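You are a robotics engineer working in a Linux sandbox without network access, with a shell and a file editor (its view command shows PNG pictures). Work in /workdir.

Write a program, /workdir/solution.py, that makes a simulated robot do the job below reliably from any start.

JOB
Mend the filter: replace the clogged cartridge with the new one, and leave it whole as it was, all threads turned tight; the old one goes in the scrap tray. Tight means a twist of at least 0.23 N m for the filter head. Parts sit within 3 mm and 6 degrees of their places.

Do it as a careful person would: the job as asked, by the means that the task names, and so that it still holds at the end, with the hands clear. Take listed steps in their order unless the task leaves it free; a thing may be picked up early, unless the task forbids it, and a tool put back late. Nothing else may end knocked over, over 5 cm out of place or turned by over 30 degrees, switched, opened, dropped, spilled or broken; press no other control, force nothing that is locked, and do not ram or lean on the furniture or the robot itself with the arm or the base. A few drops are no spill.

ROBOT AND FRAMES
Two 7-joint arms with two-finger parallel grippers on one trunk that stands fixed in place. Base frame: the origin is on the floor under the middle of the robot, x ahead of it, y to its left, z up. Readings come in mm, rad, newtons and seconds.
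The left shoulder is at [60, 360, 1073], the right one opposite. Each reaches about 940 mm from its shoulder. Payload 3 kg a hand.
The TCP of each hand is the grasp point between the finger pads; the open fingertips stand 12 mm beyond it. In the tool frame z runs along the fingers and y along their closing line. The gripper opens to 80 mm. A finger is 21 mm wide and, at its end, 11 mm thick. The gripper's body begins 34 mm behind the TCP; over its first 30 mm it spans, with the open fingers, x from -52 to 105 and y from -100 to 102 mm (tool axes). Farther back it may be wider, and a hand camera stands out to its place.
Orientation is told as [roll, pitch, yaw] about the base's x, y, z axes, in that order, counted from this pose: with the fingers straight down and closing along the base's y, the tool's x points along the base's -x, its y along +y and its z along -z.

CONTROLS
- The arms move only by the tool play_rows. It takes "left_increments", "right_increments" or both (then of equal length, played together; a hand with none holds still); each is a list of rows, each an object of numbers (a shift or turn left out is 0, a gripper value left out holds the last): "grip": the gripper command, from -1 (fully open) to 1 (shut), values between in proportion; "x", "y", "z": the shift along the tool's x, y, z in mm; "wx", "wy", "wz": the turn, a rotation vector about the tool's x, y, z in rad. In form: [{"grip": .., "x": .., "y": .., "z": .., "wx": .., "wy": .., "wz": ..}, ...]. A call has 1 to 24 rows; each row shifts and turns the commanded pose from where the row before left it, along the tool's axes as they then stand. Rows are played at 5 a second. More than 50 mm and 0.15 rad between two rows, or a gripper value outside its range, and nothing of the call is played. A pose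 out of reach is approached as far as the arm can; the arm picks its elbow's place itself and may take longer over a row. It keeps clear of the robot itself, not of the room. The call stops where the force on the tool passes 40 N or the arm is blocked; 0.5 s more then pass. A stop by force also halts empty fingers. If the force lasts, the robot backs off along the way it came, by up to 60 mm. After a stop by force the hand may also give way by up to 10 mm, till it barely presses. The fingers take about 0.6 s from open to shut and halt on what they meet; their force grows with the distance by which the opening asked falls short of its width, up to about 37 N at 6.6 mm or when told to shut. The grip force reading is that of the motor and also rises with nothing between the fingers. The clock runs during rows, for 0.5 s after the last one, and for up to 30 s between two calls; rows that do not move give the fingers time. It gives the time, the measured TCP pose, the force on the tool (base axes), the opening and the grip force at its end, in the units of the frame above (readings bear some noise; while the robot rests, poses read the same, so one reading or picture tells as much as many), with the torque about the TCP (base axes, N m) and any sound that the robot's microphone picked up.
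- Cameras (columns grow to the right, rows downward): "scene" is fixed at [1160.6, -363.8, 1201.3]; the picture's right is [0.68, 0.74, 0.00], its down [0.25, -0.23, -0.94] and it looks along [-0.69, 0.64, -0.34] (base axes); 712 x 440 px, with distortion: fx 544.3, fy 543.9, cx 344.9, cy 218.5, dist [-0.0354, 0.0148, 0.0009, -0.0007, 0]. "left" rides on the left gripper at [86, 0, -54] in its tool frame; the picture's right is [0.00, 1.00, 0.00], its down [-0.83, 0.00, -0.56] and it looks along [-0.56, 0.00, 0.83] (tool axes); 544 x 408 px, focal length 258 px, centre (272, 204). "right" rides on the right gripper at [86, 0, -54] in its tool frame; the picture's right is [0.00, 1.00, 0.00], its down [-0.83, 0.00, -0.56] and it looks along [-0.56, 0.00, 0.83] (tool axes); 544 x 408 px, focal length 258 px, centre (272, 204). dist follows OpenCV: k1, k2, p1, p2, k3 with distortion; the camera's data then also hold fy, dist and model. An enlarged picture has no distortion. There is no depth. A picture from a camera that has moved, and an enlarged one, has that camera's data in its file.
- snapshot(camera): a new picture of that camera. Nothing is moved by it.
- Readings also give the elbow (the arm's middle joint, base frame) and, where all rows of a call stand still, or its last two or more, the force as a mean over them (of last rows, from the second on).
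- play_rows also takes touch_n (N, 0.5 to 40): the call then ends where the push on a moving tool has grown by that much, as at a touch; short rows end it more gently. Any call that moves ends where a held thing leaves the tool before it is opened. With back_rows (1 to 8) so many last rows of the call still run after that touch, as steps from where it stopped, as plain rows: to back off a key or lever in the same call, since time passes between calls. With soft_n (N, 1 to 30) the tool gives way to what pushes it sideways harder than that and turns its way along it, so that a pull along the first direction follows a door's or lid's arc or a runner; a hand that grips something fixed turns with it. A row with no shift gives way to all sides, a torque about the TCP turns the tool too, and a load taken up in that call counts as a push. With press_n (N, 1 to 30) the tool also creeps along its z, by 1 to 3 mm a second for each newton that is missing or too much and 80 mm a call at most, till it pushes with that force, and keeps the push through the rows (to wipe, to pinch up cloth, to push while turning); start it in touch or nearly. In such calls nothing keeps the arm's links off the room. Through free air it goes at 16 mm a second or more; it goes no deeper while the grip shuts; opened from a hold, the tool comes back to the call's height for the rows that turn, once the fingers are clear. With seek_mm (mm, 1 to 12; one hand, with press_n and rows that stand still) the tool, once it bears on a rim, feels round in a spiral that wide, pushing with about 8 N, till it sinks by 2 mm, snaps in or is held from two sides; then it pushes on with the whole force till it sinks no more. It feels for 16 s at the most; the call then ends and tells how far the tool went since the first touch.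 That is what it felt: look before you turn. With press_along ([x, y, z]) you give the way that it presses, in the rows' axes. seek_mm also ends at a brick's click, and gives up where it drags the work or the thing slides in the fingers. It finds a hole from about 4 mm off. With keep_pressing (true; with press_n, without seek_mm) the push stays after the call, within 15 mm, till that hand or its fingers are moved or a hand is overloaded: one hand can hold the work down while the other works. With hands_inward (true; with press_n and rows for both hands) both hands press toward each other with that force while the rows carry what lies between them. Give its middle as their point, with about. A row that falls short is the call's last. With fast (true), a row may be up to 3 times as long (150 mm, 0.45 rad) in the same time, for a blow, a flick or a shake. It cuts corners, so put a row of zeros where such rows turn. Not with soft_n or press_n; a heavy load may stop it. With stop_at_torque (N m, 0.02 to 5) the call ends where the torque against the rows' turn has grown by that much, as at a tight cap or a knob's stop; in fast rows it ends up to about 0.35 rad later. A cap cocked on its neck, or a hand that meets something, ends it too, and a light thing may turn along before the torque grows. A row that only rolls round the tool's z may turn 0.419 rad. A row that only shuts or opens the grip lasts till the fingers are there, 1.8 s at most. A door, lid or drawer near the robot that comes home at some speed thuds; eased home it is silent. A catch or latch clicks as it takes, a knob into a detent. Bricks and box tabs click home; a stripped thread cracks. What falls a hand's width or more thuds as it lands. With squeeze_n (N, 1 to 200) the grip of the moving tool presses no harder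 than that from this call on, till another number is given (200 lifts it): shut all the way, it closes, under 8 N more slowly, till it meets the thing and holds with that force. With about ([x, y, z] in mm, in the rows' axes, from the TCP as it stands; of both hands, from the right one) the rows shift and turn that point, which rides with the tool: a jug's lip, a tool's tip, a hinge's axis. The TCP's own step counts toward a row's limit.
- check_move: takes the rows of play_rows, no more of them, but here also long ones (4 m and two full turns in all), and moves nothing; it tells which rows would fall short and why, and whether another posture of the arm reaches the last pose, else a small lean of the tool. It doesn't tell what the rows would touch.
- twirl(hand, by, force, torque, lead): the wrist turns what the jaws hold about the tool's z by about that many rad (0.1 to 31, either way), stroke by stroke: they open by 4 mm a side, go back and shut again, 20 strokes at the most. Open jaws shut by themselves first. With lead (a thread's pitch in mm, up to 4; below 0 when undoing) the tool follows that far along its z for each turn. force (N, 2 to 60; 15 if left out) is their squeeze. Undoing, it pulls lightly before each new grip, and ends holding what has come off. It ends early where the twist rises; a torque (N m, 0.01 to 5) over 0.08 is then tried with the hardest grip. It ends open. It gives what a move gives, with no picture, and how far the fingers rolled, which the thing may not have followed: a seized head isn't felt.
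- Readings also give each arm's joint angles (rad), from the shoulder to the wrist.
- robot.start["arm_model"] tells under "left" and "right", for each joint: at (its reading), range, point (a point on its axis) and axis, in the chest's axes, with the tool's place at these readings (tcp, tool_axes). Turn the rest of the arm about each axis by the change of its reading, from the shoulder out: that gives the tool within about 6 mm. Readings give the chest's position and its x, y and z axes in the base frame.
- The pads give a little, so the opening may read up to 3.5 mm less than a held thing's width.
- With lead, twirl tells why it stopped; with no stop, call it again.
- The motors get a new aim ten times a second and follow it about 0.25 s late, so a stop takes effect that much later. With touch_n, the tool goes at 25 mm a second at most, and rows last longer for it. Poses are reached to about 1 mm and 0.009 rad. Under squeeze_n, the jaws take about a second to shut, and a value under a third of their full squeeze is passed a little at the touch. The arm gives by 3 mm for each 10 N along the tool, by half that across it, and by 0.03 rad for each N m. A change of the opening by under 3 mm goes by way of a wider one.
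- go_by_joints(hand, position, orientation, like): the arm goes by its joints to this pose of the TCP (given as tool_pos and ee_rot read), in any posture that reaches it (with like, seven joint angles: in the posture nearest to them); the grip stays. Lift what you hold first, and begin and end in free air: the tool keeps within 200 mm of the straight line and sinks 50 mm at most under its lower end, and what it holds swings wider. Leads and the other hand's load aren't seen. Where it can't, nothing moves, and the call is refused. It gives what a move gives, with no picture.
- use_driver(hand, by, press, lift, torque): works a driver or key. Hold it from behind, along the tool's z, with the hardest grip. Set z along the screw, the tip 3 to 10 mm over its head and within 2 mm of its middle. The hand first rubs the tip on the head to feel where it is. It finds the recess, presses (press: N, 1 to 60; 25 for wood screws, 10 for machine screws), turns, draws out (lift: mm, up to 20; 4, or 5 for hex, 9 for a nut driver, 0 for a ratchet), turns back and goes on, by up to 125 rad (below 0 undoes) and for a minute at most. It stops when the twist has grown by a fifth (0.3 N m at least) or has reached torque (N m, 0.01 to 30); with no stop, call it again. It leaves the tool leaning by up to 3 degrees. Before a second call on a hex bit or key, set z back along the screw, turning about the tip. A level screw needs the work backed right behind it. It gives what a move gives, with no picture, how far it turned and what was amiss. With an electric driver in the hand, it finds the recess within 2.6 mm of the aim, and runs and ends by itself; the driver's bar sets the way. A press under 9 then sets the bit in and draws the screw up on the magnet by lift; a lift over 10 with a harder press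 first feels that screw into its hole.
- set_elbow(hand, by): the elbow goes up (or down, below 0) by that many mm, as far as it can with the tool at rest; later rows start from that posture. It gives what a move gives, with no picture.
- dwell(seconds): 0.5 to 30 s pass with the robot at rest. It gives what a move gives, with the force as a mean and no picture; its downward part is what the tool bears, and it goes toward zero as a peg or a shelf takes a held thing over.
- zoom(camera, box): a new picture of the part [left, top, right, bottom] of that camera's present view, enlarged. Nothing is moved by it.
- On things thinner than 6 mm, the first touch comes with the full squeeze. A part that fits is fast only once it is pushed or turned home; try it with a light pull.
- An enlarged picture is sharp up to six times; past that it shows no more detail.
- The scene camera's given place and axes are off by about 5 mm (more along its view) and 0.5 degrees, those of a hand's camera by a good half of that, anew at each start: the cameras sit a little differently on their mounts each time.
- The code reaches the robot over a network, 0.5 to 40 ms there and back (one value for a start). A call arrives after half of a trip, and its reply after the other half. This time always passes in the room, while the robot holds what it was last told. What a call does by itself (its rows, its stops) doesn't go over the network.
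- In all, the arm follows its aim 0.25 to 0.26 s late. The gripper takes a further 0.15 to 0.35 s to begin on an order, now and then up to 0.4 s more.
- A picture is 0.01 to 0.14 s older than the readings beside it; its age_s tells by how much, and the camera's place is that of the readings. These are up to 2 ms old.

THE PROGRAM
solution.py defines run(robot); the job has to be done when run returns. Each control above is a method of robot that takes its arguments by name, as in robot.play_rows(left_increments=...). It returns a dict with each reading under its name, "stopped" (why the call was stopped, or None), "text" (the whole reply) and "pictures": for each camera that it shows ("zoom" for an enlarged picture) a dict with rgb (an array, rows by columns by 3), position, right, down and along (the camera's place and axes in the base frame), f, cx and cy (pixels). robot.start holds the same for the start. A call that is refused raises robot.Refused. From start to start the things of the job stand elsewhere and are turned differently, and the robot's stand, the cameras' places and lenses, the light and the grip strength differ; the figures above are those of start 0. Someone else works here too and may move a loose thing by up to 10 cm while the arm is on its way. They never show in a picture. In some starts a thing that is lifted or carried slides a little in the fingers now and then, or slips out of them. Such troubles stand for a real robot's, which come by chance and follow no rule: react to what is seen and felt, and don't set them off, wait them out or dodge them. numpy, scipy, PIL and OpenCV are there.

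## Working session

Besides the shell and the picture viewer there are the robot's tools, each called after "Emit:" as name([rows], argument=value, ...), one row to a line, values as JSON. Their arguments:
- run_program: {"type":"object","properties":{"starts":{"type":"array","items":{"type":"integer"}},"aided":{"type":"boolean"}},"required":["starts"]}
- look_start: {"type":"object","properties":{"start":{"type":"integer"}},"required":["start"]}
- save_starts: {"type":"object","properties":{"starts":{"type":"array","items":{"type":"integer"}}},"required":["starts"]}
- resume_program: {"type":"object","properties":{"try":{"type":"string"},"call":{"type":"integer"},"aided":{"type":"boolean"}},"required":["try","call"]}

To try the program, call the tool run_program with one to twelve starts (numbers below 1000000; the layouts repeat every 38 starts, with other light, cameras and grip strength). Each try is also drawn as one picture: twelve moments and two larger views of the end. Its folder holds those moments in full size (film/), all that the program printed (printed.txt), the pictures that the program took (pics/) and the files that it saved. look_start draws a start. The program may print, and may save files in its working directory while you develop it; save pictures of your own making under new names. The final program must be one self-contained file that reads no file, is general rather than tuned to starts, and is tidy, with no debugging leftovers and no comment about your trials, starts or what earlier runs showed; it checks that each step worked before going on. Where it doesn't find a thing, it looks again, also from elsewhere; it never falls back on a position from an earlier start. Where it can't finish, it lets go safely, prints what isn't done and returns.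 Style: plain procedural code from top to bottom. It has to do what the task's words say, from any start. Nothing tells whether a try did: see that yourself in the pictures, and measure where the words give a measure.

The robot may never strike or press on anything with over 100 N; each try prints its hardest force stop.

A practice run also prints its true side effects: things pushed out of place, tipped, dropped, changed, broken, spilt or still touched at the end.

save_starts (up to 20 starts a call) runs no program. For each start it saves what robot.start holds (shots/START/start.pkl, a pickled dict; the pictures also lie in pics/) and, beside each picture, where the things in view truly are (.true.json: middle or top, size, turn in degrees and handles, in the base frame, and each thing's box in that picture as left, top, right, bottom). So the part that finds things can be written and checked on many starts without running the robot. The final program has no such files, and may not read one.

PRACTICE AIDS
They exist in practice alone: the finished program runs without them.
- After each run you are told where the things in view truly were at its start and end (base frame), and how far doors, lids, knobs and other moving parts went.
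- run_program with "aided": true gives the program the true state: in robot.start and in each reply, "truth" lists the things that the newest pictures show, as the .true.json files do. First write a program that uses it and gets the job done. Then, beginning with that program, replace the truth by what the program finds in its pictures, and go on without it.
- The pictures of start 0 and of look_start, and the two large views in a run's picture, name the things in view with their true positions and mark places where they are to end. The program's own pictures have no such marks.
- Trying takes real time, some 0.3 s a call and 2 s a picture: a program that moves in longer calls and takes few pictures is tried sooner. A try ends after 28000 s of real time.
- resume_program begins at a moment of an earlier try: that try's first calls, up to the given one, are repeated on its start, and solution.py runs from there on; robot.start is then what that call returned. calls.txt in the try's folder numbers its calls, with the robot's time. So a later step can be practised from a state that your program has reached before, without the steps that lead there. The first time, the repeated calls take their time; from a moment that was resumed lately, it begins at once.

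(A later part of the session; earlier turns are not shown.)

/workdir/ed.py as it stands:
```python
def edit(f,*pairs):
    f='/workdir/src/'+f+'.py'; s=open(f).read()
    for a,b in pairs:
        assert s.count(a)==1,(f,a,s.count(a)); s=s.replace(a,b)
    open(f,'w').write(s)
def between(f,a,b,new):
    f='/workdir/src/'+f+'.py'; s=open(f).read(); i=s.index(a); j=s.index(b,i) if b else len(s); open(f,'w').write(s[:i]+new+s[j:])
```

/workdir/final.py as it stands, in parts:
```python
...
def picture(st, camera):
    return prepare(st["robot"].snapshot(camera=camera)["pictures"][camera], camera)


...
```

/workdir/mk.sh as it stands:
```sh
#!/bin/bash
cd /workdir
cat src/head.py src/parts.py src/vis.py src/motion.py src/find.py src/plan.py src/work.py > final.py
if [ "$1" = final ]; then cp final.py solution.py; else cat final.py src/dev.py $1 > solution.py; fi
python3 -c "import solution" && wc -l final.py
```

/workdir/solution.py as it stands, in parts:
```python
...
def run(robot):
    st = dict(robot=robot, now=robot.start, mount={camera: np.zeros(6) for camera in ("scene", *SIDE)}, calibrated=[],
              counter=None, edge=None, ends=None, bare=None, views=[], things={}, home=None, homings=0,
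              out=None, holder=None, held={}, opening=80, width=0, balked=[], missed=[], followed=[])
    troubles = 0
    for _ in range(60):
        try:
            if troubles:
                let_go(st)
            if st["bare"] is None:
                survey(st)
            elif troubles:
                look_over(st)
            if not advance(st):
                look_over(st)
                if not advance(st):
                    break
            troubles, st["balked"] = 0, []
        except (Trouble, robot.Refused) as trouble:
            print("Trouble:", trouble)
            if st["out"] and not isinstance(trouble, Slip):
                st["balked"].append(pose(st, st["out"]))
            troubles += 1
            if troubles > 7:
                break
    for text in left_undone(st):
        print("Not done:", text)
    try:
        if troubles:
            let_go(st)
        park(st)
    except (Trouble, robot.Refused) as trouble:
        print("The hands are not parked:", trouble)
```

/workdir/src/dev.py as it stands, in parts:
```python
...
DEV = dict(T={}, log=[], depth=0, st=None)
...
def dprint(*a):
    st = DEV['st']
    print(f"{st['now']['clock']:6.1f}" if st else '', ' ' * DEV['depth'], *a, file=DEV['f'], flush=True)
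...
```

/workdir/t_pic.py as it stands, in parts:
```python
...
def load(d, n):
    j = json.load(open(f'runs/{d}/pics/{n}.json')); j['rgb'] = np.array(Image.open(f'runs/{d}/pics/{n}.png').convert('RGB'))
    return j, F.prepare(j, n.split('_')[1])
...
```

Emit:
run_program(starts=[1012,1013,1014,1015,1016,1017,1018,1019,1020,1021,1022,1023])

```text
start 1012: the program ran to its end; ended at 693 s after 358 calls; force stops 0; side effects: none; picture: runs/053_start1012/film.png
truly, at the start (base frame, mm): filter bowl middle [703.0, 142.0, 819.0], turned -107.0 degrees; new cartridge middle [547.0, 39.0, 830.0], turned 36.0 degrees; filter head middle [703.0, 142.0, 879.0], turned -107.0 degrees; tray top [677.0, -22.0, 784.0], turned -140.0 degrees; lid middle [830.0, 300.0, 828.0], turned -90.0 degrees; scrap tray middle [677.0, -22.0, 792.0], turned -140.0 degrees; body butter jar middle [830.0, 300.0, 805.0], turned -90.0 degrees
truly, at the end (base frame, mm): filter bowl middle [704.0, 142.0, 819.0], turned -111.0 degrees; filter head middle [704.0, 142.0, 879.0], turned -107.0 degrees; clogged cartridge middle [677.0, -24.0, 834.0], turned -113.0 degrees; tray top [677.0, -22.0, 784.0], turned -140.0 degrees
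truly, parts that move: right upper drawer slides from 0 (shut) to 410 (open) mm: 0 at the start, 0 to 0 on the way, 0 at the end; counter cupboard door turns from 0 (shut) to 105 (open) degrees: 0 at the start, 0 to 0 on the way, 0 at the end

start 1013: the program ran to its end; ended at 700 s after 352 calls; force stops 0; side effects: none; picture: runs/053_start1013/film.png
truly, at the start (base frame, mm): filter bowl middle [819.0, 208.0, 819.0], turned -52.0 degrees; new cartridge middle [719.0, 121.0, 830.0], turned 3.0 degrees; filter head middle [819.0, 208.0, 879.0], turned -52.0 degrees; tray top [766.0, -8.0, 784.0], turned -22.0 degrees; scrap tray middle [766.0, -8.0, 792.0], turned -22.0 degrees; lid middle [980.0, 350.0, 828.0], turned -90.0 degrees
truly, at the end (base frame, mm): filter bowl middle [819.0, 209.0, 819.0], turned -53.0 degrees; filter head middle [819.0, 209.0, 879.0], turned -52.0 degrees; clogged cartridge middle [763.0, -8.0, 834.0], turned -45.0 degrees; tray top [766.0, -8.0, 784.0], turned -22.0 degrees
truly, parts that move: right upper drawer slides from 0 (shut) to 410 (open) mm: 0 at the start, 0 to 0 on the way, 0 at the end; counter cupboard door turns from 0 (shut) to 105 (open) degrees: 0 at the start, 0 to 0 on the way, 0 at the end

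start 1014: the program ran to its end; ended at 697 s after 362 calls; force stops 0; side effects: none; picture: runs/053_start1014/film.png
truly, at the start (base frame, mm): filter bowl middle [771.0, 93.0, 819.0], turned -64.0 degrees; new cartridge middle [671.0, 78.0, 830.0], turned 23.0 degrees; filter head middle [771.0, 93.0, 879.0], turned -64.0 degrees; tray top [765.0, -29.0, 784.0], turned 11.0 degrees; lid middle [930.0, 250.0, 828.0], turned -90.0 degrees; scrap tray middle [765.0, -29.0, 792.0], turned 11.0 degrees; body butter jar middle [930.0, 250.0, 805.0], turned -90.0 degrees
truly, at the end (base frame, mm): filter bowl middle [772.0, 93.0, 819.0], turned -65.0 degrees; filter head middle [772.0, 93.0, 879.0], turned -64.0 degrees; clogged cartridge middle [763.0, -31.0, 834.0], turned -68.0 degrees; tray top [765.0, -29.0, 784.0], turned 11.0 degrees
truly, parts that move: right upper drawer slides from 0 (shut) to 410 (open) mm: 0 at the start, 0 to 0 on the way, 0 at the end; counter cupboard door turns from 0 (shut) to 105 (open) degrees: 0 at the start, 0 to 0 on the way, 0 at the end

start 1015: the program ran to its end; ended at 702 s after 355 calls; force stops 0; side effects: none; picture: runs/053_start1015/film.png
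truly, at the start (base frame, mm): filter bowl middle [755.0, 102.0, 819.0], turned -96.0 degrees; new cartridge middle [762.0, 191.0, 830.0], turned 40.0 degrees; filter head middle [755.0, 102.0, 879.0], turned -96.0 degrees; tray top [710.0, -15.0, 784.0], turned 0.0 degrees; scrap tray middle [710.0, -15.0, 792.0], turned 0.0 degrees
truly, at the end (base frame, mm): filter bowl middle [757.0, 101.0, 819.0], turned -95.0 degrees; filter head middle [757.0, 101.0, 879.0], turned -97.0 degrees; clogged cartridge middle [709.0, -16.0, 834.0], turned -113.0 degrees; tray top [710.0, -15.0, 784.0], turned 0.0 degrees
truly, parts that move: counter cupboard door turns from 0 (shut) to 105 (open) degrees: 0 at the start, 0 to 0 on the way, 0 at the end; right upper drawer slides from 0 (shut) to 410 (open) mm: 0 at the start, 0 to 0 on the way, 0 at the end

start 1016: the program ran to its end; ended at 679 s after 355 calls; force stops 0; side effects: none; picture: runs/053_start1016/film.png
truly, at the start (base frame, mm): filter bowl middle [785.0, 93.0, 819.0], turned -110.0 degrees; new cartridge middle [679.0, 135.0, 830.0], turned 87.0 degrees; filter head middle [785.0, 93.0, 879.0], turned -110.0 degrees; tray top [710.0, -65.0, 784.0], turned 0.0 degrees; scrap tray middle [710.0, -65.0, 792.0], turned 0.0 degrees; lid middle [930.0, 400.0, 828.0], turned -90.0 degrees; body butter jar middle [930.0, 400.0, 805.0], turned -90.0 degrees
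truly, at the end (base frame, mm): filter bowl middle [786.0, 93.0, 819.0], turned -112.0 degrees; filter head middle [786.0, 93.0, 879.0], turned -111.0 degrees; clogged cartridge middle [711.0, -65.0, 834.0], turned -103.0 degrees; tray top [710.0, -65.0, 784.0], turned 0.0 degrees
truly, parts that move: counter cupboard door turns from 0 (shut) to 105 (open) degrees: 0 at the start, 0 to 0 on the way, 0 at the end; right upper drawer slides from 0 (shut) to 410 (open) mm: 0 at the start, 0 to 0 on the way, 0 at the end

start 1017: the program ran to its end; ended at 688 s after 370 calls; force stops 0; side effects: none; picture: runs/053_start1017/film.png
truly, at the start (base frame, mm): filter bowl middle [646.0, -1.0, 819.0], turned -65.0 degrees; new cartridge middle [557.0, 76.0, 830.0], turned 167.0 degrees; filter head middle [646.0, -1.0, 879.0], turned -65.0 degrees; tray top [630.0, -148.0, 784.0], turned -158.0 degrees; scrap tray middle [630.0, -148.0, 792.0], turned -158.0 degrees; lid middle [830.0, 250.0, 828.0], turned -90.0 degrees; body butter jar middle [830.0, 250.0, 805.0], turned -90.0 degrees
truly, at the end (base frame, mm): filter bowl middle [645.0, 0.0, 819.0], turned -67.0 degrees; filter head middle [645.0, 0.0, 879.0], turned -65.0 degrees; clogged cartridge middle [628.0, -150.0, 834.0], turned -68.0 degrees; tray top [630.0, -148.0, 784.0], turned -158.0 degrees
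truly, parts that move: right upper drawer slides from 0 (shut) to 410 (open) mm: 0 at the start, 0 to 0 on the way, 0 at the end; counter cupboard door turns from 0 (shut) to 105 (open) degrees: 0 at the start, 0 to 0 on the way, 0 at the end

start 1018: the program ran to its end; ended at 697 s after 367 calls; force stops 0; side effects: none; picture: runs/053_start1018/film.png
truly, at the start (base frame, mm): filter bowl middle [761.0, 127.0, 819.0], turned -69.0 degrees; new cartridge middle [733.0, 237.0, 830.0], turned -102.0 degrees; filter head middle [761.0, 127.0, 879.0], turned -69.0 degrees; tray top [760.0, -65.0, 784.0], turned 0.0 degrees; scrap tray middle [760.0, -65.0, 792.0], turned 0.0 degrees
truly, at the end (base frame, mm): filter bowl middle [761.0, 127.0, 819.0], turned -70.0 degrees; filter head middle [761.0, 127.0, 879.0], turned -69.0 degrees; clogged cartridge middle [757.0, -68.0, 834.0], turned -68.0 degrees; tray top [760.0, -65.0, 784.0], turned 0.0 degrees
truly, parts that move: counter cupboard door turns from 0 (shut) to 105 (open) degrees: 0 at the start, 0 to 0 on the way, 0 at the end; right upper drawer slides from 0 (shut) to 410 (open) mm: 0 at the start, 0 to 0 on the way, 0 at the end

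start 1019: the program ran to its end; ended at 864 s after 456 calls; force stops 0; side effects: none; picture: runs/053_start1019/film.png
truly, at the start (base frame, mm): filter bowl middle [692.0, 124.0, 819.0], turned -137.0 degrees; new cartridge middle [638.0, 30.0, 830.0], turned -39.0 degrees; filter head middle [692.0, 124.0, 879.0], turned -137.0 degrees; tray top [660.0, -115.0, 784.0], turned 0.0 degrees; lid middle [880.0, 350.0, 828.0], turned -90.0 degrees; body butter jar middle [880.0, 350.0, 805.0], turned -90.0 degrees; scrap tray middle [660.0, -115.0, 792.0], turned 0.0 degrees; hairbrush middle [960.0, 229.0, 800.0], turned 172.0 degrees; toothbrush middle [940.0, 460.0, 788.0], turned 8.0 degrees
truly, at the end (base frame, mm): filter bowl middle [691.0, 122.0, 819.0], turned -136.0 degrees; filter head middle [691.0, 122.0, 879.0], turned -137.0 degrees; clogged cartridge middle [659.0, -117.0, 834.0], turned -140.0 degrees; tray top [660.0, -115.0, 784.0], turned 0.0 degrees
truly, parts that move: right upper drawer slides from 0 (shut) to 410 (open) mm: 0 at the start, 0 to 0 on the way, 0 at the end; counter cupboard door turns from 0 (shut) to 105 (open) degrees: 0 at the start, 0 to 0 on the way, 0 at the end
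Trouble: a part slipped out of the fingers
Trouble: a part slipped out of the fingers

start 1020: the program ran to its end; ended at 2369 s after 439 calls; force stops 0; side effects: sf head on the floor; picture: runs/053_start1020/film.png
truly, at the start (base frame, mm): filter bowl middle [687.0, 168.0, 819.0], turned -95.0 degrees; new cartridge middle [824.0, 110.0, 830.0], turned -101.0 degrees; filter head middle [687.0, 168.0, 879.0], turned -95.0 degrees; tray top [661.0, -5.0, 784.0], turned -170.0 degrees; scrap tray middle [661.0, -5.0, 792.0], turned -170.0 degrees; lid middle [930.0, 350.0, 828.0], turned -90.0 degrees; body butter jar middle [930.0, 350.0, 805.0], turned -90.0 degrees
truly, at the end (base frame, mm): filter bowl middle [629.0, 171.0, 819.0], turned -95.0 degrees; new cartridge middle [824.0, 110.0, 830.0], turned -101.0 degrees; filter head middle [607.0, -735.0, 27.0], turned -118.0 degrees; clogged cartridge middle [628.0, 172.0, 835.0], turned -96.0 degrees; tray top [662.0, -6.0, 784.0], turned -170.0 degrees
truly, parts that move: right upper drawer slides from 0 (shut) to 410 (open) mm: 0 at the start, 0 to 0 on the way, 0 at the end; counter cupboard door turns from 0 (shut) to 105 (open) degrees: 0 at the start, 0 to 0 on the way, 0 at the end
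Trouble: a part slipped out of the fingers
Trouble: the filter head is nowhere to be seen
Trouble: the filter head is nowhere to be seen
Trouble: the filter head is nowhere to be seen
Trouble: the filter head is nowhere to be seen
Trouble: the filter head is nowhere to be seen
Trouble: the filter head is nowhere to be seen
Trouble: the filter head is nowhere to be seen
Not done: the clogged cartridge is not in the scrap tray
Not done: the filter is not screwed shut on the new cartridge
Not done: the filter is not back in its place

start 1021: the program ran to its end; ended at 671 s after 344 calls; force stops 0; side effects: none; picture: runs/053_start1021/film.png
truly, at the start (base frame, mm): filter bowl middle [771.0, 205.0, 819.0], turned -81.0 degrees; new cartridge middle [762.0, 86.0, 830.0], turned 63.0 degrees; filter head middle [771.0, 205.0, 879.0], turned -81.0 degrees; tray top [647.0, 80.0, 784.0], turned -84.0 degrees; scrap tray middle [647.0, 80.0, 792.0], turned -84.0 degrees
truly, at the end (base frame, mm): filter bowl middle [771.0, 205.0, 819.0], turned -83.0 degrees; filter head middle [771.0, 205.0, 879.0], turned -81.0 degrees; clogged cartridge middle [645.0, 81.0, 834.0], turned -67.0 degrees; tray top [647.0, 80.0, 784.0], turned -84.0 degrees
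truly, parts that move: right upper drawer slides from 0 (shut) to 410 (open) mm: 0 at the start, 0 to 0 on the way, 0 at the end; counter cupboard door turns from 0 (shut) to 105 (open) degrees: 0 at the start, 0 to 0 on the way, 0 at the end

start 1022: the program ran to its end; ended at 735 s after 382 calls; force stops 0; side effects: none; picture: runs/053_start1022/film.png
truly, at the start (base frame, mm): filter bowl middle [755.0, -82.0, 819.0], turned -68.0 degrees; new cartridge middle [767.0, 33.0, 830.0], turned 87.0 degrees; filter head middle [755.0, -82.0, 879.0], turned -68.0 degrees; tray top [810.0, -215.0, 784.0], turned 0.0 degrees; scrap tray middle [810.0, -215.0, 792.0], turned 0.0 degrees
truly, at the end (base frame, mm): filter bowl middle [755.0, -82.0, 819.0], turned -68.0 degrees; new cartridge middle [754.0, -82.0, 835.0], turned 86.0 degrees; filter head middle [755.0, -82.0, 879.0], turned -68.0 degrees; clogged cartridge middle [809.0, -217.0, 834.0], turned -67.0 degrees; tray top [810.0, -215.0, 784.0], turned 0.0 degrees
truly, parts that move: counter cupboard door turns from 0 (shut) to 105 (open) degrees: 0 at the start, 0 to 0 on the way, 0 at the end; right upper drawer slides from 0 (shut) to 410 (open) mm: 0 at the start, 0 to 0 on the way, 0 at the end
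Trouble: a part slipped out of the fingers

start 1023: the program ran to its end; ended at 786 s after 419 calls; force stops 0; side effects: none; picture: runs/053_start1023/film.png
truly, at the start (base frame, mm): filter bowl middle [782.0, -37.0, 819.0], turned -40.0 degrees; new cartridge middle [845.0, 145.0, 830.0], turned 92.0 degrees; filter head middle [782.0, -37.0, 879.0], turned -40.0 degrees; tray top [710.0, -165.0, 784.0], turned 0.0 degrees; scrap tray middle [710.0, -165.0, 792.0], turned 0.0 degrees
truly, at the end (base frame, mm): filter bowl middle [779.0, -37.0, 819.0], turned -44.0 degrees; filter head middle [779.0, -37.0, 879.0], turned -40.0 degrees; clogged cartridge middle [708.0, -164.0, 834.0], turned 6.0 degrees; tray top [710.0, -165.0, 784.0], turned 0.0 degrees
truly, parts that move: counter cupboard door turns from 0 (shut) to 105 (open) degrees: 0 at the start, 0 to 0 on the way, 0 at the end; right upper drawer slides from 0 (shut) to 410 (open) mm: 0 at the start, 0 to 0 on the way, 0 at the end
Trouble: a part slipped out of the fingers
```

View /workdir/runs/053_start1020/film.png

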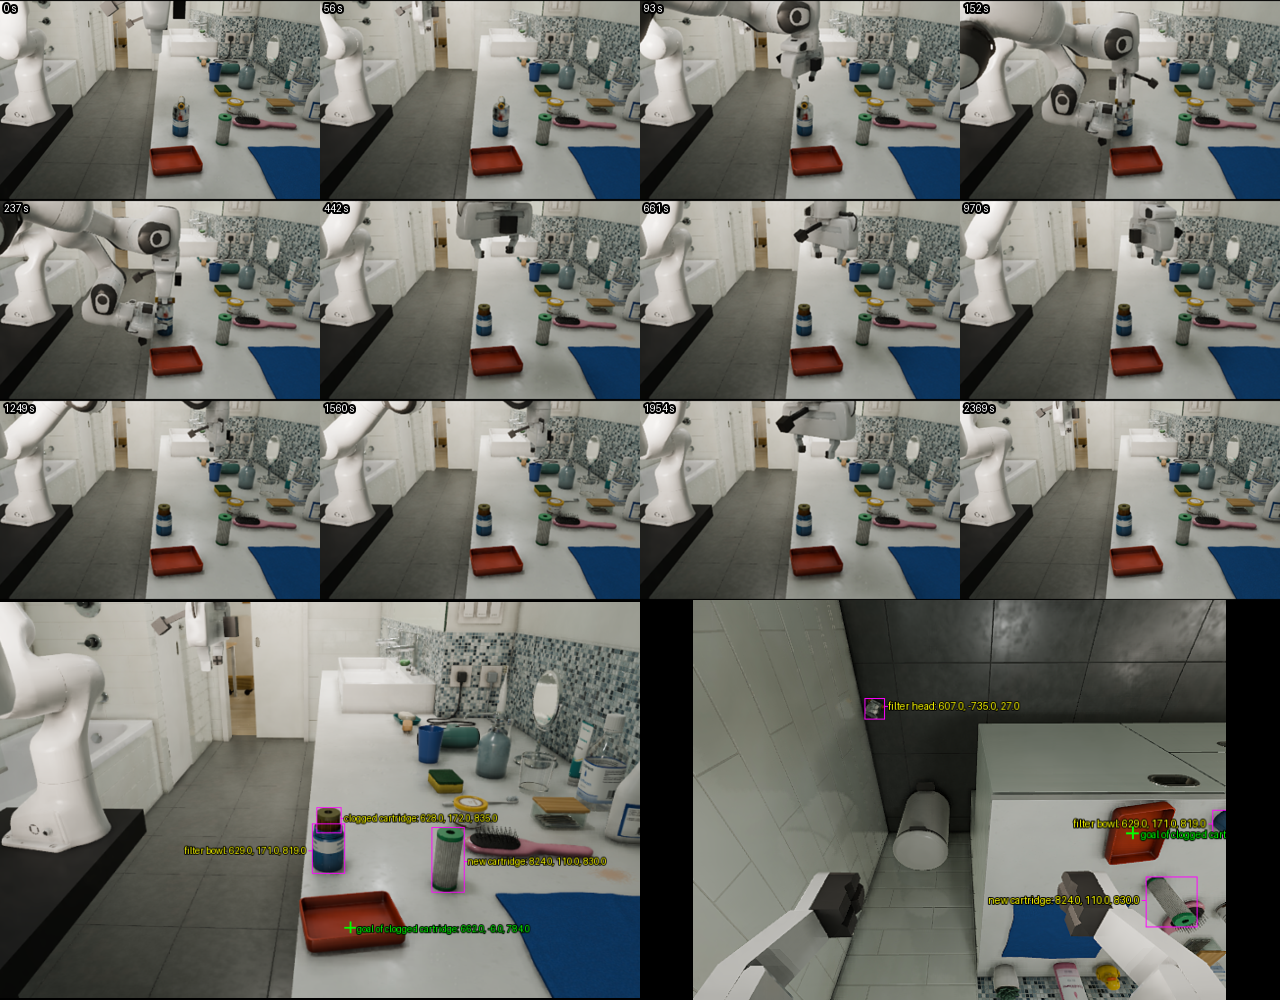

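```bash
cd /workdir; ls runs/053_start1020; head -c 1500 runs/053_start1020/calls.txt; echo; awk 'NR>=125 && NR<=175' runs/053_start1020/calls.txt | cut -c1-260; ls runs/053_start1020/pics | grep png | tr '\n' ' ' | head -c 1500
```

```text
calls.txt
film
film.png
pics
printed.txt
solution.py
1 5.2 s play_rows
2 7.9 s play_rows
3 10.8 s play_rows
4 10.9 s snapshot
5 14.9 s play_rows
6 14.9 s snapshot
7 19.2 s play_rows
8 19.2 s snapshot
9 29.6 s play_rows
10 31.1 s play_rows
11 36.5 s play_rows
12 37.7 s play_rows
13 39.5 s play_rows
14 40.8 s play_rows
15 44.4 s play_rows
16 44.5 s snapshot
17 46.1 s play_rows
18 46.1 s snapshot
19 50.2 s play_rows
20 50.3 s snapshot
21 52.4 s play_rows
22 52.5 s snapshot
23 56.0 s play_rows
24 56.0 s snapshot
25 57.0 s check_move
26 60.3 s play_rows
27 61.6 s play_rows
28 61.7 s snapshot
29 61.9 s snapshot
30 63.4 s play_rows
31 64.7 s play_rows
32 66.9 s play_rows
33 68.0 s play_rows
34 69.2 s play_rows
35 70.3 s play_rows
36 71.5 s play_rows
37 73.5 s play_rows
38 74.6 s play_rows
39 74.7 s snapshot
40 77.9 s play_rows
41 77.9 s snapshot
42 79.2 s play_rows
43 81.4 s play_rows
44 82.6 s play_rows
45 84.5 s play_rows
46 85.7 s play_rows
47 85.7 s snapshot
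48 89.2 s play_rows
49 93.2 s play_rows
50 93.2 s snapshot
51 97.5 s play_rows
52 97.5 s snapshot
53 101.7 s play_rows
54 101.7 s snapshot
55 112.6 s play_rows
56 114.0 s play_rows
57 119.0 s go_by_joints
58 122.0 s go_by_joints
59 123.7 s play_rows
60 125.3 s play_rows
61 126.6 s play_rows
62 126.7 s snapshot
63 126.9 s snapshot
64 128.6 s play_rows
65 129.7 s play_rows
66 130.9 s play_rows
67 134.2 s play_rows
68 135.4 s play_rows
69 136.5 s play_rows
70 138.2 s play_rows
71 138.2 s snapshot
72 139.7 s play_rows
73 141.1 s play_rows
74 143.4 s play_rows
75 144.6 s play_rows

125 234.6 s play_rows
126 235.7 s play_rows
127 236.8 s play_rows
128 239.2 s play_rows
129 240.3 s play_rows
130 245.7 s play_rows
131 246.4 s play_rows
132 248.0 s play_rows
133 249.1 s play_rows
134 250.3 s play_rows
135 251.8 s play_rows
136 254.4 s play_rows
137 255.7 s play_rows
138 256.9 s play_rows
139 259.2 s play_rows
140 260.4 s play_rows
141 265.7 s play_rows
142 266.5 s play_rows
143 269.6 s play_rows
144 270.8 s play_rows
145 272.7 s play_rows
146 274.1 s play_rows
147 275.8 s play_rows
148 276.0 s snapshot
149 285.1 s play_rows
150 286.2 s play_rows
151 288.0 s play_rows
152 289.5 s play_rows
153 290.3 s play_rows
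154 291.4 s play_rows
155 296.8 s play_rows
156 302.0 s go_by_joints
157 305.1 s play_rows
158 305.2 s snapshot
159 308.6 s play_rows
160 308.6 s snapshot
161 336.0 s play_rows
162 336.1 s snapshot
163 339.5 s play_rows
164 339.6 s snapshot
165 372.9 s play_rows
166 372.9 s snapshot
167 376.4 s play_rows
168 376.4 s snapshot
169 409.2 s play_rows
170 409.2 s snapshot
171 414.7 s play_rows
172 416.0 s play_rows
173 416.1 s snapshot
174 441.9 s play_rows
175 441.9 s snapshot
000_left.png 000_right.png 000_scene.png 006_left.png 008_left.png 011_left.png 022_left.png 024_left.png 027_left.png 029_left.png 032_scene.png 037_left.png 038_scene.png 050_left.png 052_left.png 060_left.png 064_right.png 066_right.png 069_right.png 080_right.png 081_scene.png 090_right.png 179_right.png 191_left.png 193_left.png 196_left.png 198_left.png 201_left.png 203_left.png 206_left.png 209_left.png 212_left.png 214_left.png 218_right.png 220_right.png 224_left.png 226_left.png 229_left.png 231_left.png 237_left.png 239_left.png 241_left.png 244_left.png 246_left.png 250_left.png 252_left.png 254_left.png 257_left.png 259_left.png 261_left.png 264_left.png 266_left.png 268_left.png 271_left.png 273_left.png 276_right.png 278_right.png 282_left.png 284_left.png 289_left.png 291_left.png 294_left.png 297_left.png 299_left.png 301_left.png 304_left.png 306_left.png 309_right.png 311_right.png 315_left.png 317_left.png 319_left.png 321_left.png 324_left.png 326_left.png 331_left.png 333_left.png 336_left.png 338_left.png 340_left.png 343_left.png 346_left.png 348_left.png 351_right.png 353_right.png 357_left.png 359_left.png 361_left.png 363_left.png 365_left.png 368_left.png 373_left.png 375_left.png 377_left.png 379_left.png 382_left.png 384_left.png 386_left.png 389_left.png 391_left.png 393_left.png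 396_left.png 398_left.png 400_left.png 402_left.png 404_left.png 406_left.png 410_right.png 412_right.png 415_left.png 417_left.png 422_left.png 424_left.png 427_left.p
```

```bash
cd /workdir && cat > src/hook_fall.py <<'E'

_adv2 = _adv
def _adv(st):
    try: return _adv2(st)
    except Slip:
        for k in range(5):
            v = picture(st, 'scene'); dprint('FALL', v['n'], DEV['T']['head'] if 'head' in DEV['seen'] else 'unseen')
            st['now'] = st['robot'].dwell(seconds=0.5)
        raise SystemError('stop')
E
./mk.sh src/hook_fall.py
```

```text
1525 final.py
```

Emit:
run_program(starts=[1020], aided=true)

```text
start 1020: the program ran to its end; ended at 1028 s after 511 calls; force stops 0; side effects: none; picture: runs/054_start1020/film.png
truly, at the start (base frame, mm): filter bowl middle [687.0, 168.0, 819.0], turned -95.0 degrees; new cartridge middle [824.0, 110.0, 830.0], turned -101.0 degrees; filter head middle [687.0, 168.0, 879.0], turned -95.0 degrees; tray top [661.0, -5.0, 784.0], turned -170.0 degrees; scrap tray middle [661.0, -5.0, 792.0], turned -170.0 degrees; lid middle [930.0, 350.0, 828.0], turned -90.0 degrees; body butter jar middle [930.0, 350.0, 805.0], turned -90.0 degrees
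truly, at the end (base frame, mm): filter bowl middle [688.0, 168.0, 819.0], turned -92.0 degrees; filter head middle [688.0, 168.0, 879.0], turned -95.0 degrees; clogged cartridge middle [659.0, -5.0, 834.0], turned -88.0 degrees; tray top [661.0, -5.0, 784.0], turned -170.0 degrees
truly, parts that move: right upper drawer slides from 0 (shut) to 410 (open) mm: 0 at the start, 0 to 0 on the way, 0 at the end; counter cupboard door turns from 0 (shut) to 105 (open) degrees: 0 at the start, 0 to 0 on the way, 0 at the end
Trouble: stopped in row 2 (left hand): the arm was blocked (arm near the other arm); the commanded pose is now the measured one
```

```bash
cd /workdir; cut -c1-220 runs/054_start1020/out.txt | sed -n 14,100p
```

```text
  81.1   release l [630.7 169.7 903.7] yaw -1.66 lean 0.01 w 23.9 ['filter [630.7 169.5 901.4]']
  85.3   locate #[12] filter [630.8 168.7 900.9] err [-0.2 -0.3 -0.1] dyaw 0.5 tilt 0/0 [0.84] 
 101.4  calibrate right counter 779.9 mount [-0.5  0.6 -0.9] [-0.2  0.   0.1] [630.6 169.5 900.9] err [-0.4  0.4 -0.1] dyaw 1.1 tilt 0/0 [0.88, 0.88] [7s]
 101.4  clamp filter
 127.2   locate #[16] filter [630.8 169.8 900.9] err [-0.2  0.7 -0.1] dyaw 0.8 tilt 0/0 [0.83] 
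 138.9   locate #[18] filter [630.8 170.  900.9] err [-0.2 -0.  -0.1] dyaw 0.8 tilt 0/0 [0.84] 
 148.8  clamp l [627.5 169.7 823.7] yaw -0.00 lean 1.43 w 55.1 elbows 349 
 148.8  undo_thread 
 266.7  undo_thread r [631.4 170.5 928.7] yaw 3.10 lean 0.00 w 24.1 turned 92 
 273.1  route to [793.6 -59.5 838.2] n 22 z [120, 120, 93, 40, 40, 40, 40, 17] [5s]
 285.7  slide #20 head [793.7 -59.7 853.2] err [-1.4 -0.8  1.2] dyaw 0.2 tilt 0/3 True True [-0.6  0.2  1.8] [-0.1  0.5 -0.3] 
 289.0  release r [793.7 -59.7 840.8] yaw 1.50 lean 0.01 w 24.1 ['head [793.7 -60.2 838.5]']
 293.4  locate #[21] head [796.6 -59.3 835.9] err [ 0.6 -0.3 -0.1] dyaw -0.3 tilt 0/0 [0.87] 
 293.4  shift old in_the_tray
 312.7   locate #[22] old [633.1 169.3 834.9] err [ 0.1 -0.7 -0.1] tilt 0/0 [0.96] 
 326.5   seize old l [633.  168.6 873.7] yaw -0.39 lean 0.00 w 41.0 dz -0.2 
 326.5   route to [658.5  -5.  872.7] n 23 z [98, 98, 12, 12, 12, 46, 46, 46] [3s]
 339.2   slide #25 old [657.3  -4.6 858.9] err [ 0.3 -0.6 -0.1] tilt 0/0 True True [0.5 0.4 0.1] [-0.5  2.5  0.1] 
 339.2   locate #[25] tray [658.5  -5.1 792.4] err [-2.5 -0.1  0.4] dyaw -0.5 tilt 0/0 [0.56] 
 343.5   release l [659.3  -5.8 872.7] yaw -0.32 lean 0.00 w 41.0 ['old [659.1  -5.6 833.9]']
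 347.7   locate #[26] old [659.5  -6.1 833.9] err [ 0.5 -1.1 -0.1] tilt 0/0 [0.95] 
 347.7  shift new in_the_bowl
 354.4   locate #[27] new [824.6 109.3 829.9] err [ 0.6 -0.7 -0.1] tilt 0/0 [1.0] 
 364.9   seize new l [824.7 108.8 869.3] yaw -0.39 lean 0.26 w 40.6 dz 0.4 
 364.9   route to [631.1 169.6 874.3] n 17 z [11, 11, 11, 11, 97, 97] [3s]
 374.0   slide #30 new [632.2 169.8 933.1] err [ 0.2 -0.2  0.1] tilt 0/0 True True [-0.2  0.1  1.4] [0.3 1.5 0.1] 
 374.0   locate #[30] bowl [631.1 167.9 818.9] err [-1.9 -0.1 -0.1] tilt 0/0 [0.62] 
 386.0   release l [629.5 169.2 874.3] yaw -0.39 lean 0.26 w 40.6 ['new [629.2 169.3 834.9]']
 390.1   locate #[31] new [628.8 169.7 834.9] err [-0.2 -0.3 -0.1] tilt 0/0 [0.96] 
 390.1   locate #[31] bowl [627.5 169.  818.9] err [-2.5 -0.  -0.1] tilt 0/0 [0.64] 
 390.1  shift head on_the_bowl
 401.4   locate #[32] head [796.4 -59.7 835.9] err [ 0.4 -0.8 -0.1] dyaw 0.7 tilt 0/0 [0.79] 
 414.8   seize head r [796.4 -59.5 840.3] yaw 1.51 lean 0.25 w 24.0 dz 2.1 
 414.8   route to [627.5 169.2 911.2] n 25 z [-54, -44, -39, -32, -56, -48, 19, 46, 46] [4s]
 427.5   slide #35 head [627.9 170.3 955. ] err [ 1.9 -0.8  5. ] dyaw -0.3 tilt 0/4 <<<< True True [1.4 0.5 1.3] [ 0.1 -1.1  0.2] 
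 427.5   locate #[35] bowl [628.7 168.  818.9] err [-1.3 -1.  -0.1] tilt 0/0 [0.59] 
 434.7   release r [629.1 169.  922.8] yaw 1.44 lean 0.25 w 24.2 ['head [629.1 168.8 920.5]']
 438.7   locate #[36] head [628.1 169.7 908.3] err [ 0.1 -0.6 -0.7] dyaw 0.5 tilt 1/0 [0.84] 
 438.7  clamp head
 454.2   locate #[37] head [627.9 170.1 908.5] err [-0.1 -0.1 -0.5] dyaw 0.7 tilt 1/0 [0.83] 
 469.5   locate #[39] head [627.8 170.1 908.5] err [-0.2 -0.1 -0.5] dyaw 0.9 tilt 1/0 [0.83] 
 480.5  clamp l [624.7 169.9 823.3] yaw 0.00 lean 1.43 w 54.6 elbows 352 
 480.5  tighten_thread turned -1.3 z 908.6
 497.6   seek r [629.4 169.2 910.7] yaw 1.45 lean 0.00 w 24.0 turned -2.7
 616.0   STOP stopped in row 21 (left hand): the arm was blocked (arm near the other arm); the commanded pose is now the measured one
 616.0   twist -1.54 True T -0.04 turned 99.0 z 901.9 
 618.2   !! twist Trouble('stopped in row 2 (left hand): the arm was blocked (arm near the other arm); the commanded pose is now the measured one')
 618.2  AT r [628.2 170.2 904.2] yaw 0.06 lean 0.00 w 24.0 #40 bowl [629.0, 170.0, 819.0] y-90.0 t0 | new [628.0, 170.0, 835.0] y-101.0 t0 | head [629.0, 170.0, 880.0] y4.0 t0 | tray [661.0, -5.0, 792.0] y-170.0 t0 | old
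 618.2  let_go 
 629.8  look_over 
 641.7   locate #[42] head [626.4 169.8 905.7] err [-3.1 -0.2  3.7] dyaw -1.6 tilt 1/0 <<<< [0.78] 
 648.0   locate #[43] tray [659.7  -5.8 792.4] err [-1.3 -0.8  0.4] dyaw -0.6 tilt 0/0 [0.98] 
 649.4   locate #[44] old [658.6  -5.2 833.9] err [-0.4 -0.2 -0.1] tilt 0/0 [0.93] 
 649.4  clamp head
 667.0   locate #[45] head [626.3 170.  905.7] err [-3.3 -0.1  3.7] dyaw -0.8 tilt 2/0 <<<< [0.76] 
 681.9   locate #[47] head [626.2 169.3 905.9] err [-3.3  0.3  3.9] dyaw -0.9 tilt 1/0 <<<< [0.76] 
 692.7   seize head r [625.7 169.3 904.1] yaw 0.05 lean 0.00 w 24.2 dz -4.1 
 692.7  clamp l [622.6 169.6 824.5] yaw 0.00 lean 1.43 w 54.6 elbows 342 
 692.7  undo_thread 
 792.4  undo_thread r [626.1 169.5 929.5] yaw 3.10 lean 0.01 w 24.2 turned 92 
 798.8  tighten_thread turned -3.4 z 909.7
 815.9   seek r [626.4 168.  911. ] yaw 1.39 lean 0.00 w 24.2 turned -6.4
 950.3   STOP stopped in row 19 (right hand): the torque grew by the amount asked; the commanded pose is now the measured one
 950.3   twist -1.60 True T -0.19 turned 14.7 z 901.4 
 965.2   nip_up True T 0.40 turned -0.1 
 965.2  tighten_thread True elbows 354 torque 0.40 z 901.2 turned -0.1 
 965.2  release r [627.1 169.5 903.5] yaw 1.50 lean 0.01 w 24.0 ['head [627.1 169.1 901.2]']
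 975.6  shift filter back_home
 989.4   locate #[48] filter [627.9 167.4 900.9] err [-0.1 -0.6 -0.1] dyaw 0.1 tilt 0/0 [0.84] 
 999.3   seize filter l [627.7 166.5 903.2] yaw -1.62 lean 0.00 w 24.1 dz 0.0 
 999.3   route to [687.2 166.4 903.2] n 6 z [17, 17] 
1002.4   slide #51 filter [687.1 168.  917.5] err [ 0.1 -0.9  0.5] dyaw -0.5 tilt 0/0 True True [ 0.3 -0.6 -0.2] [-0.1 -0.9  0.9] 
1005.9   release l [687.8 167.3 903.5] yaw -1.66 lean 0.00 w 24.1 ['filter [687.9 168.2 901.2]']
1010.3   locate #[52] filter [687.8 167.4 900.9] err [-0.2 -0.6 -0.1] dyaw -0.2 tilt 0/0 [0.8] 
1010.3  look_over 
1017.2   locate #[53] tray [659.6  -5.4 792.4] err [-1.4 -0.4  0.4] dyaw -0.6 tilt 0/0 [1.0] 
1018.5   locate #[54] old [658.4  -5.5 833.9] err [-0.6 -0.5 -0.1] tilt 0/0 [0.92] 
1025.0   locate #[55] filter [687.3 167.3 900.9] err [-0.7 -0.7 -0.1] dyaw 0.5 tilt 0/0 [0.77] 
1028.2  END cpu 52 pics 56 bowl [688.0, 168.0, 819.0] y-92.0 t0 | new [628.0, 170.0, 835.0] y-101.0 t0 | head [688.0, 168.0, 879.0] y-95.0 t0 | tray [661.0, -5.0, 792.0] y-170.0 t0 | old [659.0, -5.0, 834.0] y-88.0 t0
```

```bash
cd /workdir && python3 - <<'E'
from PIL import Image
import numpy as np, json
d='runs/053_start1020/pics/'
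ims=[Image.open(d+n).convert('RGB') for n in ('179_right.png','191_left.png','193_left.png')]
Image.fromarray(np.hstack([np.array(i) for i in ims])).save('v/a.png')
for n in ('179_right','191_left'): print(json.load(open(d+n+'.json')))
E
cat runs/053_start1020/printed.txt | head -5
```

```text
{'position': [716.8, 166.9, 982.7], 'right': [-0.0417, -0.9991, -0.0014], 'down': [-0.8259, 0.0336, 0.5628], 'along': [-0.5623, 0.0247, -0.8266], 'f': 257.8, 'cx': 272.0, 'cy': 204.0, 'age_s': 0.022}
{'position': [612.8, 143.4, 1049.4], 'right': [0.3646, 0.9312, 0.0001], 'down': [0.772, -0.3024, 0.5591], 'along': [0.5207, -0.2038, -0.8291], 'f': 257.8, 'cx': 272.0, 'cy': 204.0, 'age_s': 0.048}
Trouble: a part slipped out of the fingers
Trouble: the filter head is nowhere to be seen
Trouble: the filter head is nowhere to be seen
Trouble: the filter head is nowhere to be seen
Trouble: the filter head is nowhere to be seen
```

View /workdir/v/a.png

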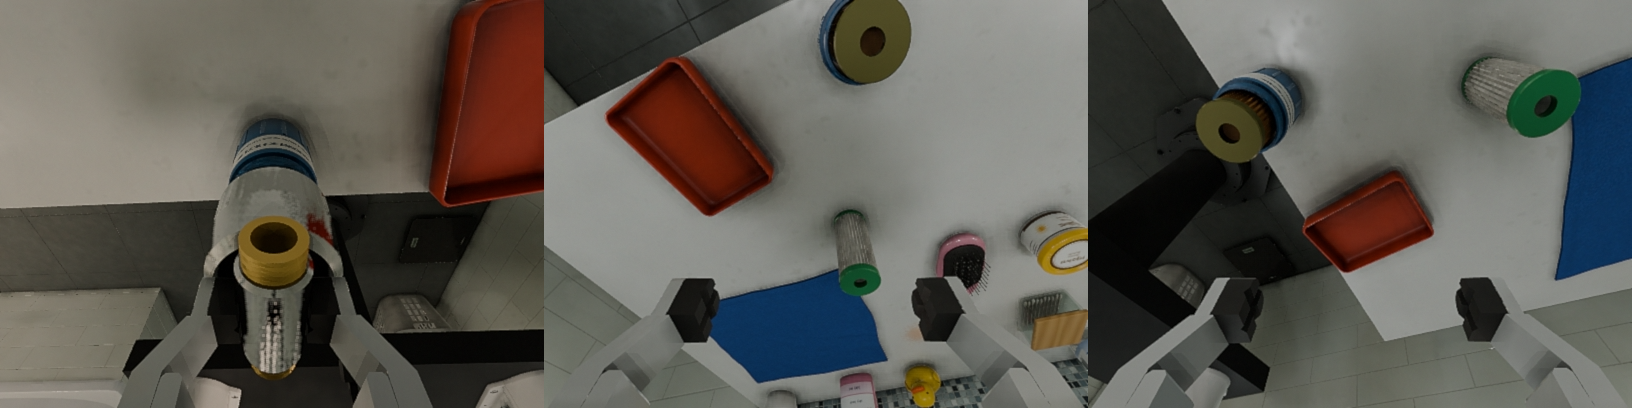

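```bash
cd /workdir && grep -c "nowhere" runs/*/printed.txt | grep -v ":0" ; for d in $(grep -l "nowhere" runs/*/printed.txt); do echo $d; grep -c "Not done" $d; done | paste - -; echo; grep -l "other arm" runs/*/printed.txt; grep -h "clamp [lr] \[" runs/04[4-9]*/out.txt runs/05*/out.txt | awk '{gsub(/[\[\]]/," "); print $3,$5,$NF}' | sort -k3 -n | head -30
```

```text
runs/034_start119/printed.txt:1
runs/035_start1011/printed.txt:2
runs/037_start147/printed.txt:7
runs/045_start192/printed.txt:8
runs/049_start172/printed.txt:7
runs/053_start1020/printed.txt:7
runs/034_start119/printed.txt	0
runs/035_start1011/printed.txt	1
runs/037_start147/printed.txt	2
runs/045_start192/printed.txt	1
runs/049_start172/printed.txt	2
runs/053_start1020/printed.txt	3

runs/009_start3/printed.txt
runs/012_start4/printed.txt
runs/044_start194/printed.txt
runs/047_start214/printed.txt
runs/049_start196/printed.txt
runs/054_start1020/printed.txt
l 171. 341
l 169.6 342
l 189.7 342
l 171.5 348
l 169.7 349
l 170.8 349
r -133.1 349
l 170.3 350
l 169.9 352
l 169.8 353
l 189.8 356
l 188.1 357
l 191.1 361
r -131. 365
l 161.6 369
r -130.2 369
l 129.7 370
l 150.9 370
r -131.8 370
l 131.3 372
l 188.8 372
l 129.7 373
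l 180.4 373
l 190.7 373
l 120.8 374
l 179.8 374
l 180.4 375
l 159.3 376
l 170.9 378
l 126.1 381
```

```bash
cd /workdir && for d in 034_start119 037_start147 045_start192 049_start172; do echo == $d; cat runs/$d/printed.txt | uniq -c; grep "!!" runs/$d/out.txt | head -3 | cut -c1-150; grep -m1 -A1 "Slip" runs/$d/out.txt | tail -1 | cut -c1-330; tail -1 runs/$d/out.txt | cut -c1-300; done; for d in 044_start194 047_start214 049_start196; do echo == $d; grep "clamp [lr] \[\|other arm\|END" runs/$d/out.txt | cut -c1-140; done
```

```text
== 034_start119
      1 Trouble: a part slipped out of the fingers
      1 Trouble: the filter head is nowhere to be seen
      1 Trouble: stopped in row 1 (right hand): the force on the tool passed its limit at 40 N (the readings are from after the stop); the commanded pose is now the measured one
      1 Trouble: a part slipped out of the fingers
 399.1   !! look_over Lost('the filter head is nowhere to be seen')
 554.9   !! shift Trouble('stopped in row 1 (right hand): the force on the tool passed its limit at 40 N (the readings are from after the stop); the c
 701.3   !! shift Trouble('a part slipped out of the fingers')
1042.6  END cpu 143 pics 97 bowl [731.0, 135.0, 819.0] y-73.0 t0 | new [731.0, 136.0, 835.0] y-51.0 t0 | head [731.0, 135.0, 879.0] y-74.0 t0 | tray [760.0, -77.0, 792.0] y3.0 t0 | old [759.0, -76.0, 834.0] y-67.0 t0
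== 037_start147
      1 Trouble: the filter head isn't where it was
      7 Trouble: the filter head is nowhere to be seen
      1 Not done: the filter is not screwed shut on the new cartridge
      1 Not done: the filter is not back in its place
 390.3   !! shift Trouble("the filter head isn't where it was")
 487.6   !! look_over Lost('the filter head is nowhere to be seen')
 602.5   !! look_over Lost('the filter head is nowhere to be seen')
1192.7  END cpu 439 pics 107 bowl [632.0, -130.0, 819.0] y-82.0 t0 | new [632.0, -130.0, 835.0] y63.0 t0 | head [-268.0, -464.0, 51.0] y41.0 t131 | tray [646.0, 85.0, 792.0] y-86.0 t0 | old [644.0, 84.0, 834.0] y-66.0 t0
== 045_start192
      8 Trouble: the scrap tray is nowhere to be seen
      1 Not done: the cartridge is not replaced
 161.4   !! look_over Lost('the scrap tray is nowhere to be seen')
 207.1   !! look_over Lost('the scrap tray is nowhere to be seen')
 252.7   !! look_over Lost('the scrap tray is nowhere to be seen')
 485.4  END cpu 91 pics 95 bowl [600.0, -10.0, 819.0] y-34.0 t0 | new [725.0, -96.0, 830.0] y-124.0 t0 | head [600.0, -10.0, 879.0] y-34.0 t0 | tray [610.0, -215.0, 792.0] y0.0 t0
== 049_start172
      1 Trouble: a part slipped out of the fingers
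      7 Trouble: the new cartridge is nowhere to be seen
      1 Not done: the filter is not screwed shut on the new cartridge
      1 Not done: the filter is not back in its place
 458.7    !! twist Slip('a part slipped out of the fingers')
 690.4   !! look_over Lost('the new cartridge is nowhere to be seen')
 788.6   !! look_over Lost('the new cartridge is nowhere to be seen')
 458.7  AT r [583.4 160.6 916.9] yaw -2.52 lean 0.01 w 24.0 #40 bowl [622.0, 168.0, 827.0] y168.0 t24 | new [580.0, 160.0, 835.0] y39.0 t0 | head [595.0, 164.0, 889.0] y-145.0 t24 | tray [652.0, 1.0, 792.0] y-167.0 t0 | old [653.0, 2.0, 834.0] y-20.0 t0
1294.7  END cpu 396 pics 149 bowl [631.0, 114.0, 809.0] y146.0 t90 | new [580.0, 160.0, 835.0] y39.0 t0 | head [593.0, 58.0, 809.0] y146.0 t90 | tray [658.0, -14.0, 792.0] y-160.0 t0 | old [656.0, -7.0, 834.0] y-17.0 t0
== 044_start194
  98.3   !! survey Trouble('stopped in row 3 (right hand): the force on the tool passed its limit at 46 N (the readings are from after the s
 379.5  END cpu 170 pics 53 bowl [726.0, 118.0, 819.0] y-128.0 t0 | new [577.0, 282.0, 830.0] y-142.0 t0 | head [726.0, 118.0, 879.0] y-128.
== 047_start214
 229.8  clamp l [529.9 170.5 823.8] yaw -0.00 lean 1.43 w 54.8 elbows 436 
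 559.6  clamp l [529.9 169.6 823.6] yaw -0.00 lean 1.43 w 54.5 elbows 430 
 589.4   !! tighten_thread Trouble('stopped in row 3 (left hand): the arm was blocked (arm near the other arm); the commanded pose is now th
 653.0  clamp l [529.5 169.1 823.6] yaw 0.01 lean 1.43 w 54.4 elbows 439 
 965.5  END cpu 70 pics 79 bowl [704.0, 144.0, 819.0] y-109.0 t0 | new [532.0, 171.0, 835.0] y35.0 t0 | head [704.0, 144.0, 879.0] y-108.0 t
== 049_start196
 138.5  clamp l [578.6 191.1 823.6] yaw 0.00 lean 1.43 w 54.9 elbows 361 
 472.6  clamp l [579.6 190.8 824.2] yaw 0.01 lean 1.43 w 54.6 elbows 398 
 571.0   STOP stopped in row 20 (left hand): the arm was blocked (arm near the other arm); the commanded pose is now the measured one
 574.5   !! twist Trouble('stopped in row 2 (right hand): the arm was blocked (arm near the other arm); the commanded pose is now the measur
 634.0  clamp l [577.5 189.8 823.7] yaw 0.00 lean 1.44 w 54.5 elbows 356 
 931.0  END cpu 51 pics 58 bowl [600.0, 242.0, 819.0] y-132.0 t0 | new [580.0, 190.0, 835.0] y106.0 t0 | head [600.0, 242.0, 879.0] y-132.0 
```

```bash
cd /workdir && python3 - <<'E'
from ed import *
edit('work',('''    troubles = 0
    for _ in range(60):''','''    troubles = []
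    for _ in range(60):'''),
('''            troubles, st["balked"] = 0, []''','''            troubles, st["balked"] = [], []'''),
('''            troubles += 1
            if troubles > 7:
''','''            troubles.append(type(trouble))
            if len(troubles) > 7 or troubles.count(Lost) > 2:
'''))
E
./mk.sh final && diff final_v2.py solution.py; cp solution.py final_v3.py; tail -38 solution.py
```

```text
1525 final.py
1497c1497
<     troubles = 0
---
>     troubles = []
1510c1510
<             troubles, st["balked"] = 0, []
---
>             troubles, st["balked"] = [], []
1515,1516c1515,1516
<             troubles += 1
<             if troubles > 7:
---
>             troubles.append(type(trouble))
>             if len(troubles) > 7 or troubles.count(Lost) > 2:
              "the filter is not screwed shut on the new cartridge": "filter" in things,
              "the filter is not back in its place": "filter" in things and at_home(st)}
    return [text for text, done in checks.items() if not done]


def run(robot):
    st = dict(robot=robot, now=robot.start, mount={camera: np.zeros(6) for camera in ("scene", *SIDE)}, calibrated=[],
              counter=None, edge=None, ends=None, bare=None, views=[], things={}, home=None, homings=0,
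              out=None, holder=None, held={}, opening=80, width=0, balked=[], missed=[], followed=[])
    troubles = []
    for _ in range(60):
        try:
            if troubles:
                let_go(st)
            if st["bare"] is None:
                survey(st)
            elif troubles:
                look_over(st)
            if not advance(st):
                look_over(st)
                if not advance(st):
                    break
            troubles, st["balked"] = [], []
        except (Trouble, robot.Refused) as trouble:
            print("Trouble:", trouble)
            if st["out"] and not isinstance(trouble, Slip):
                st["balked"].append(pose(st, st["out"]))
            troubles.append(type(trouble))
            if len(troubles) > 7 or troubles.count(Lost) > 2:
                break
    for text in left_undone(st):
        print("Not done:", text)
    try:
        if troubles:
            let_go(st)
        park(st)
    except (Trouble, robot.Refused) as trouble:
        print("The hands are not parked:", trouble)
```

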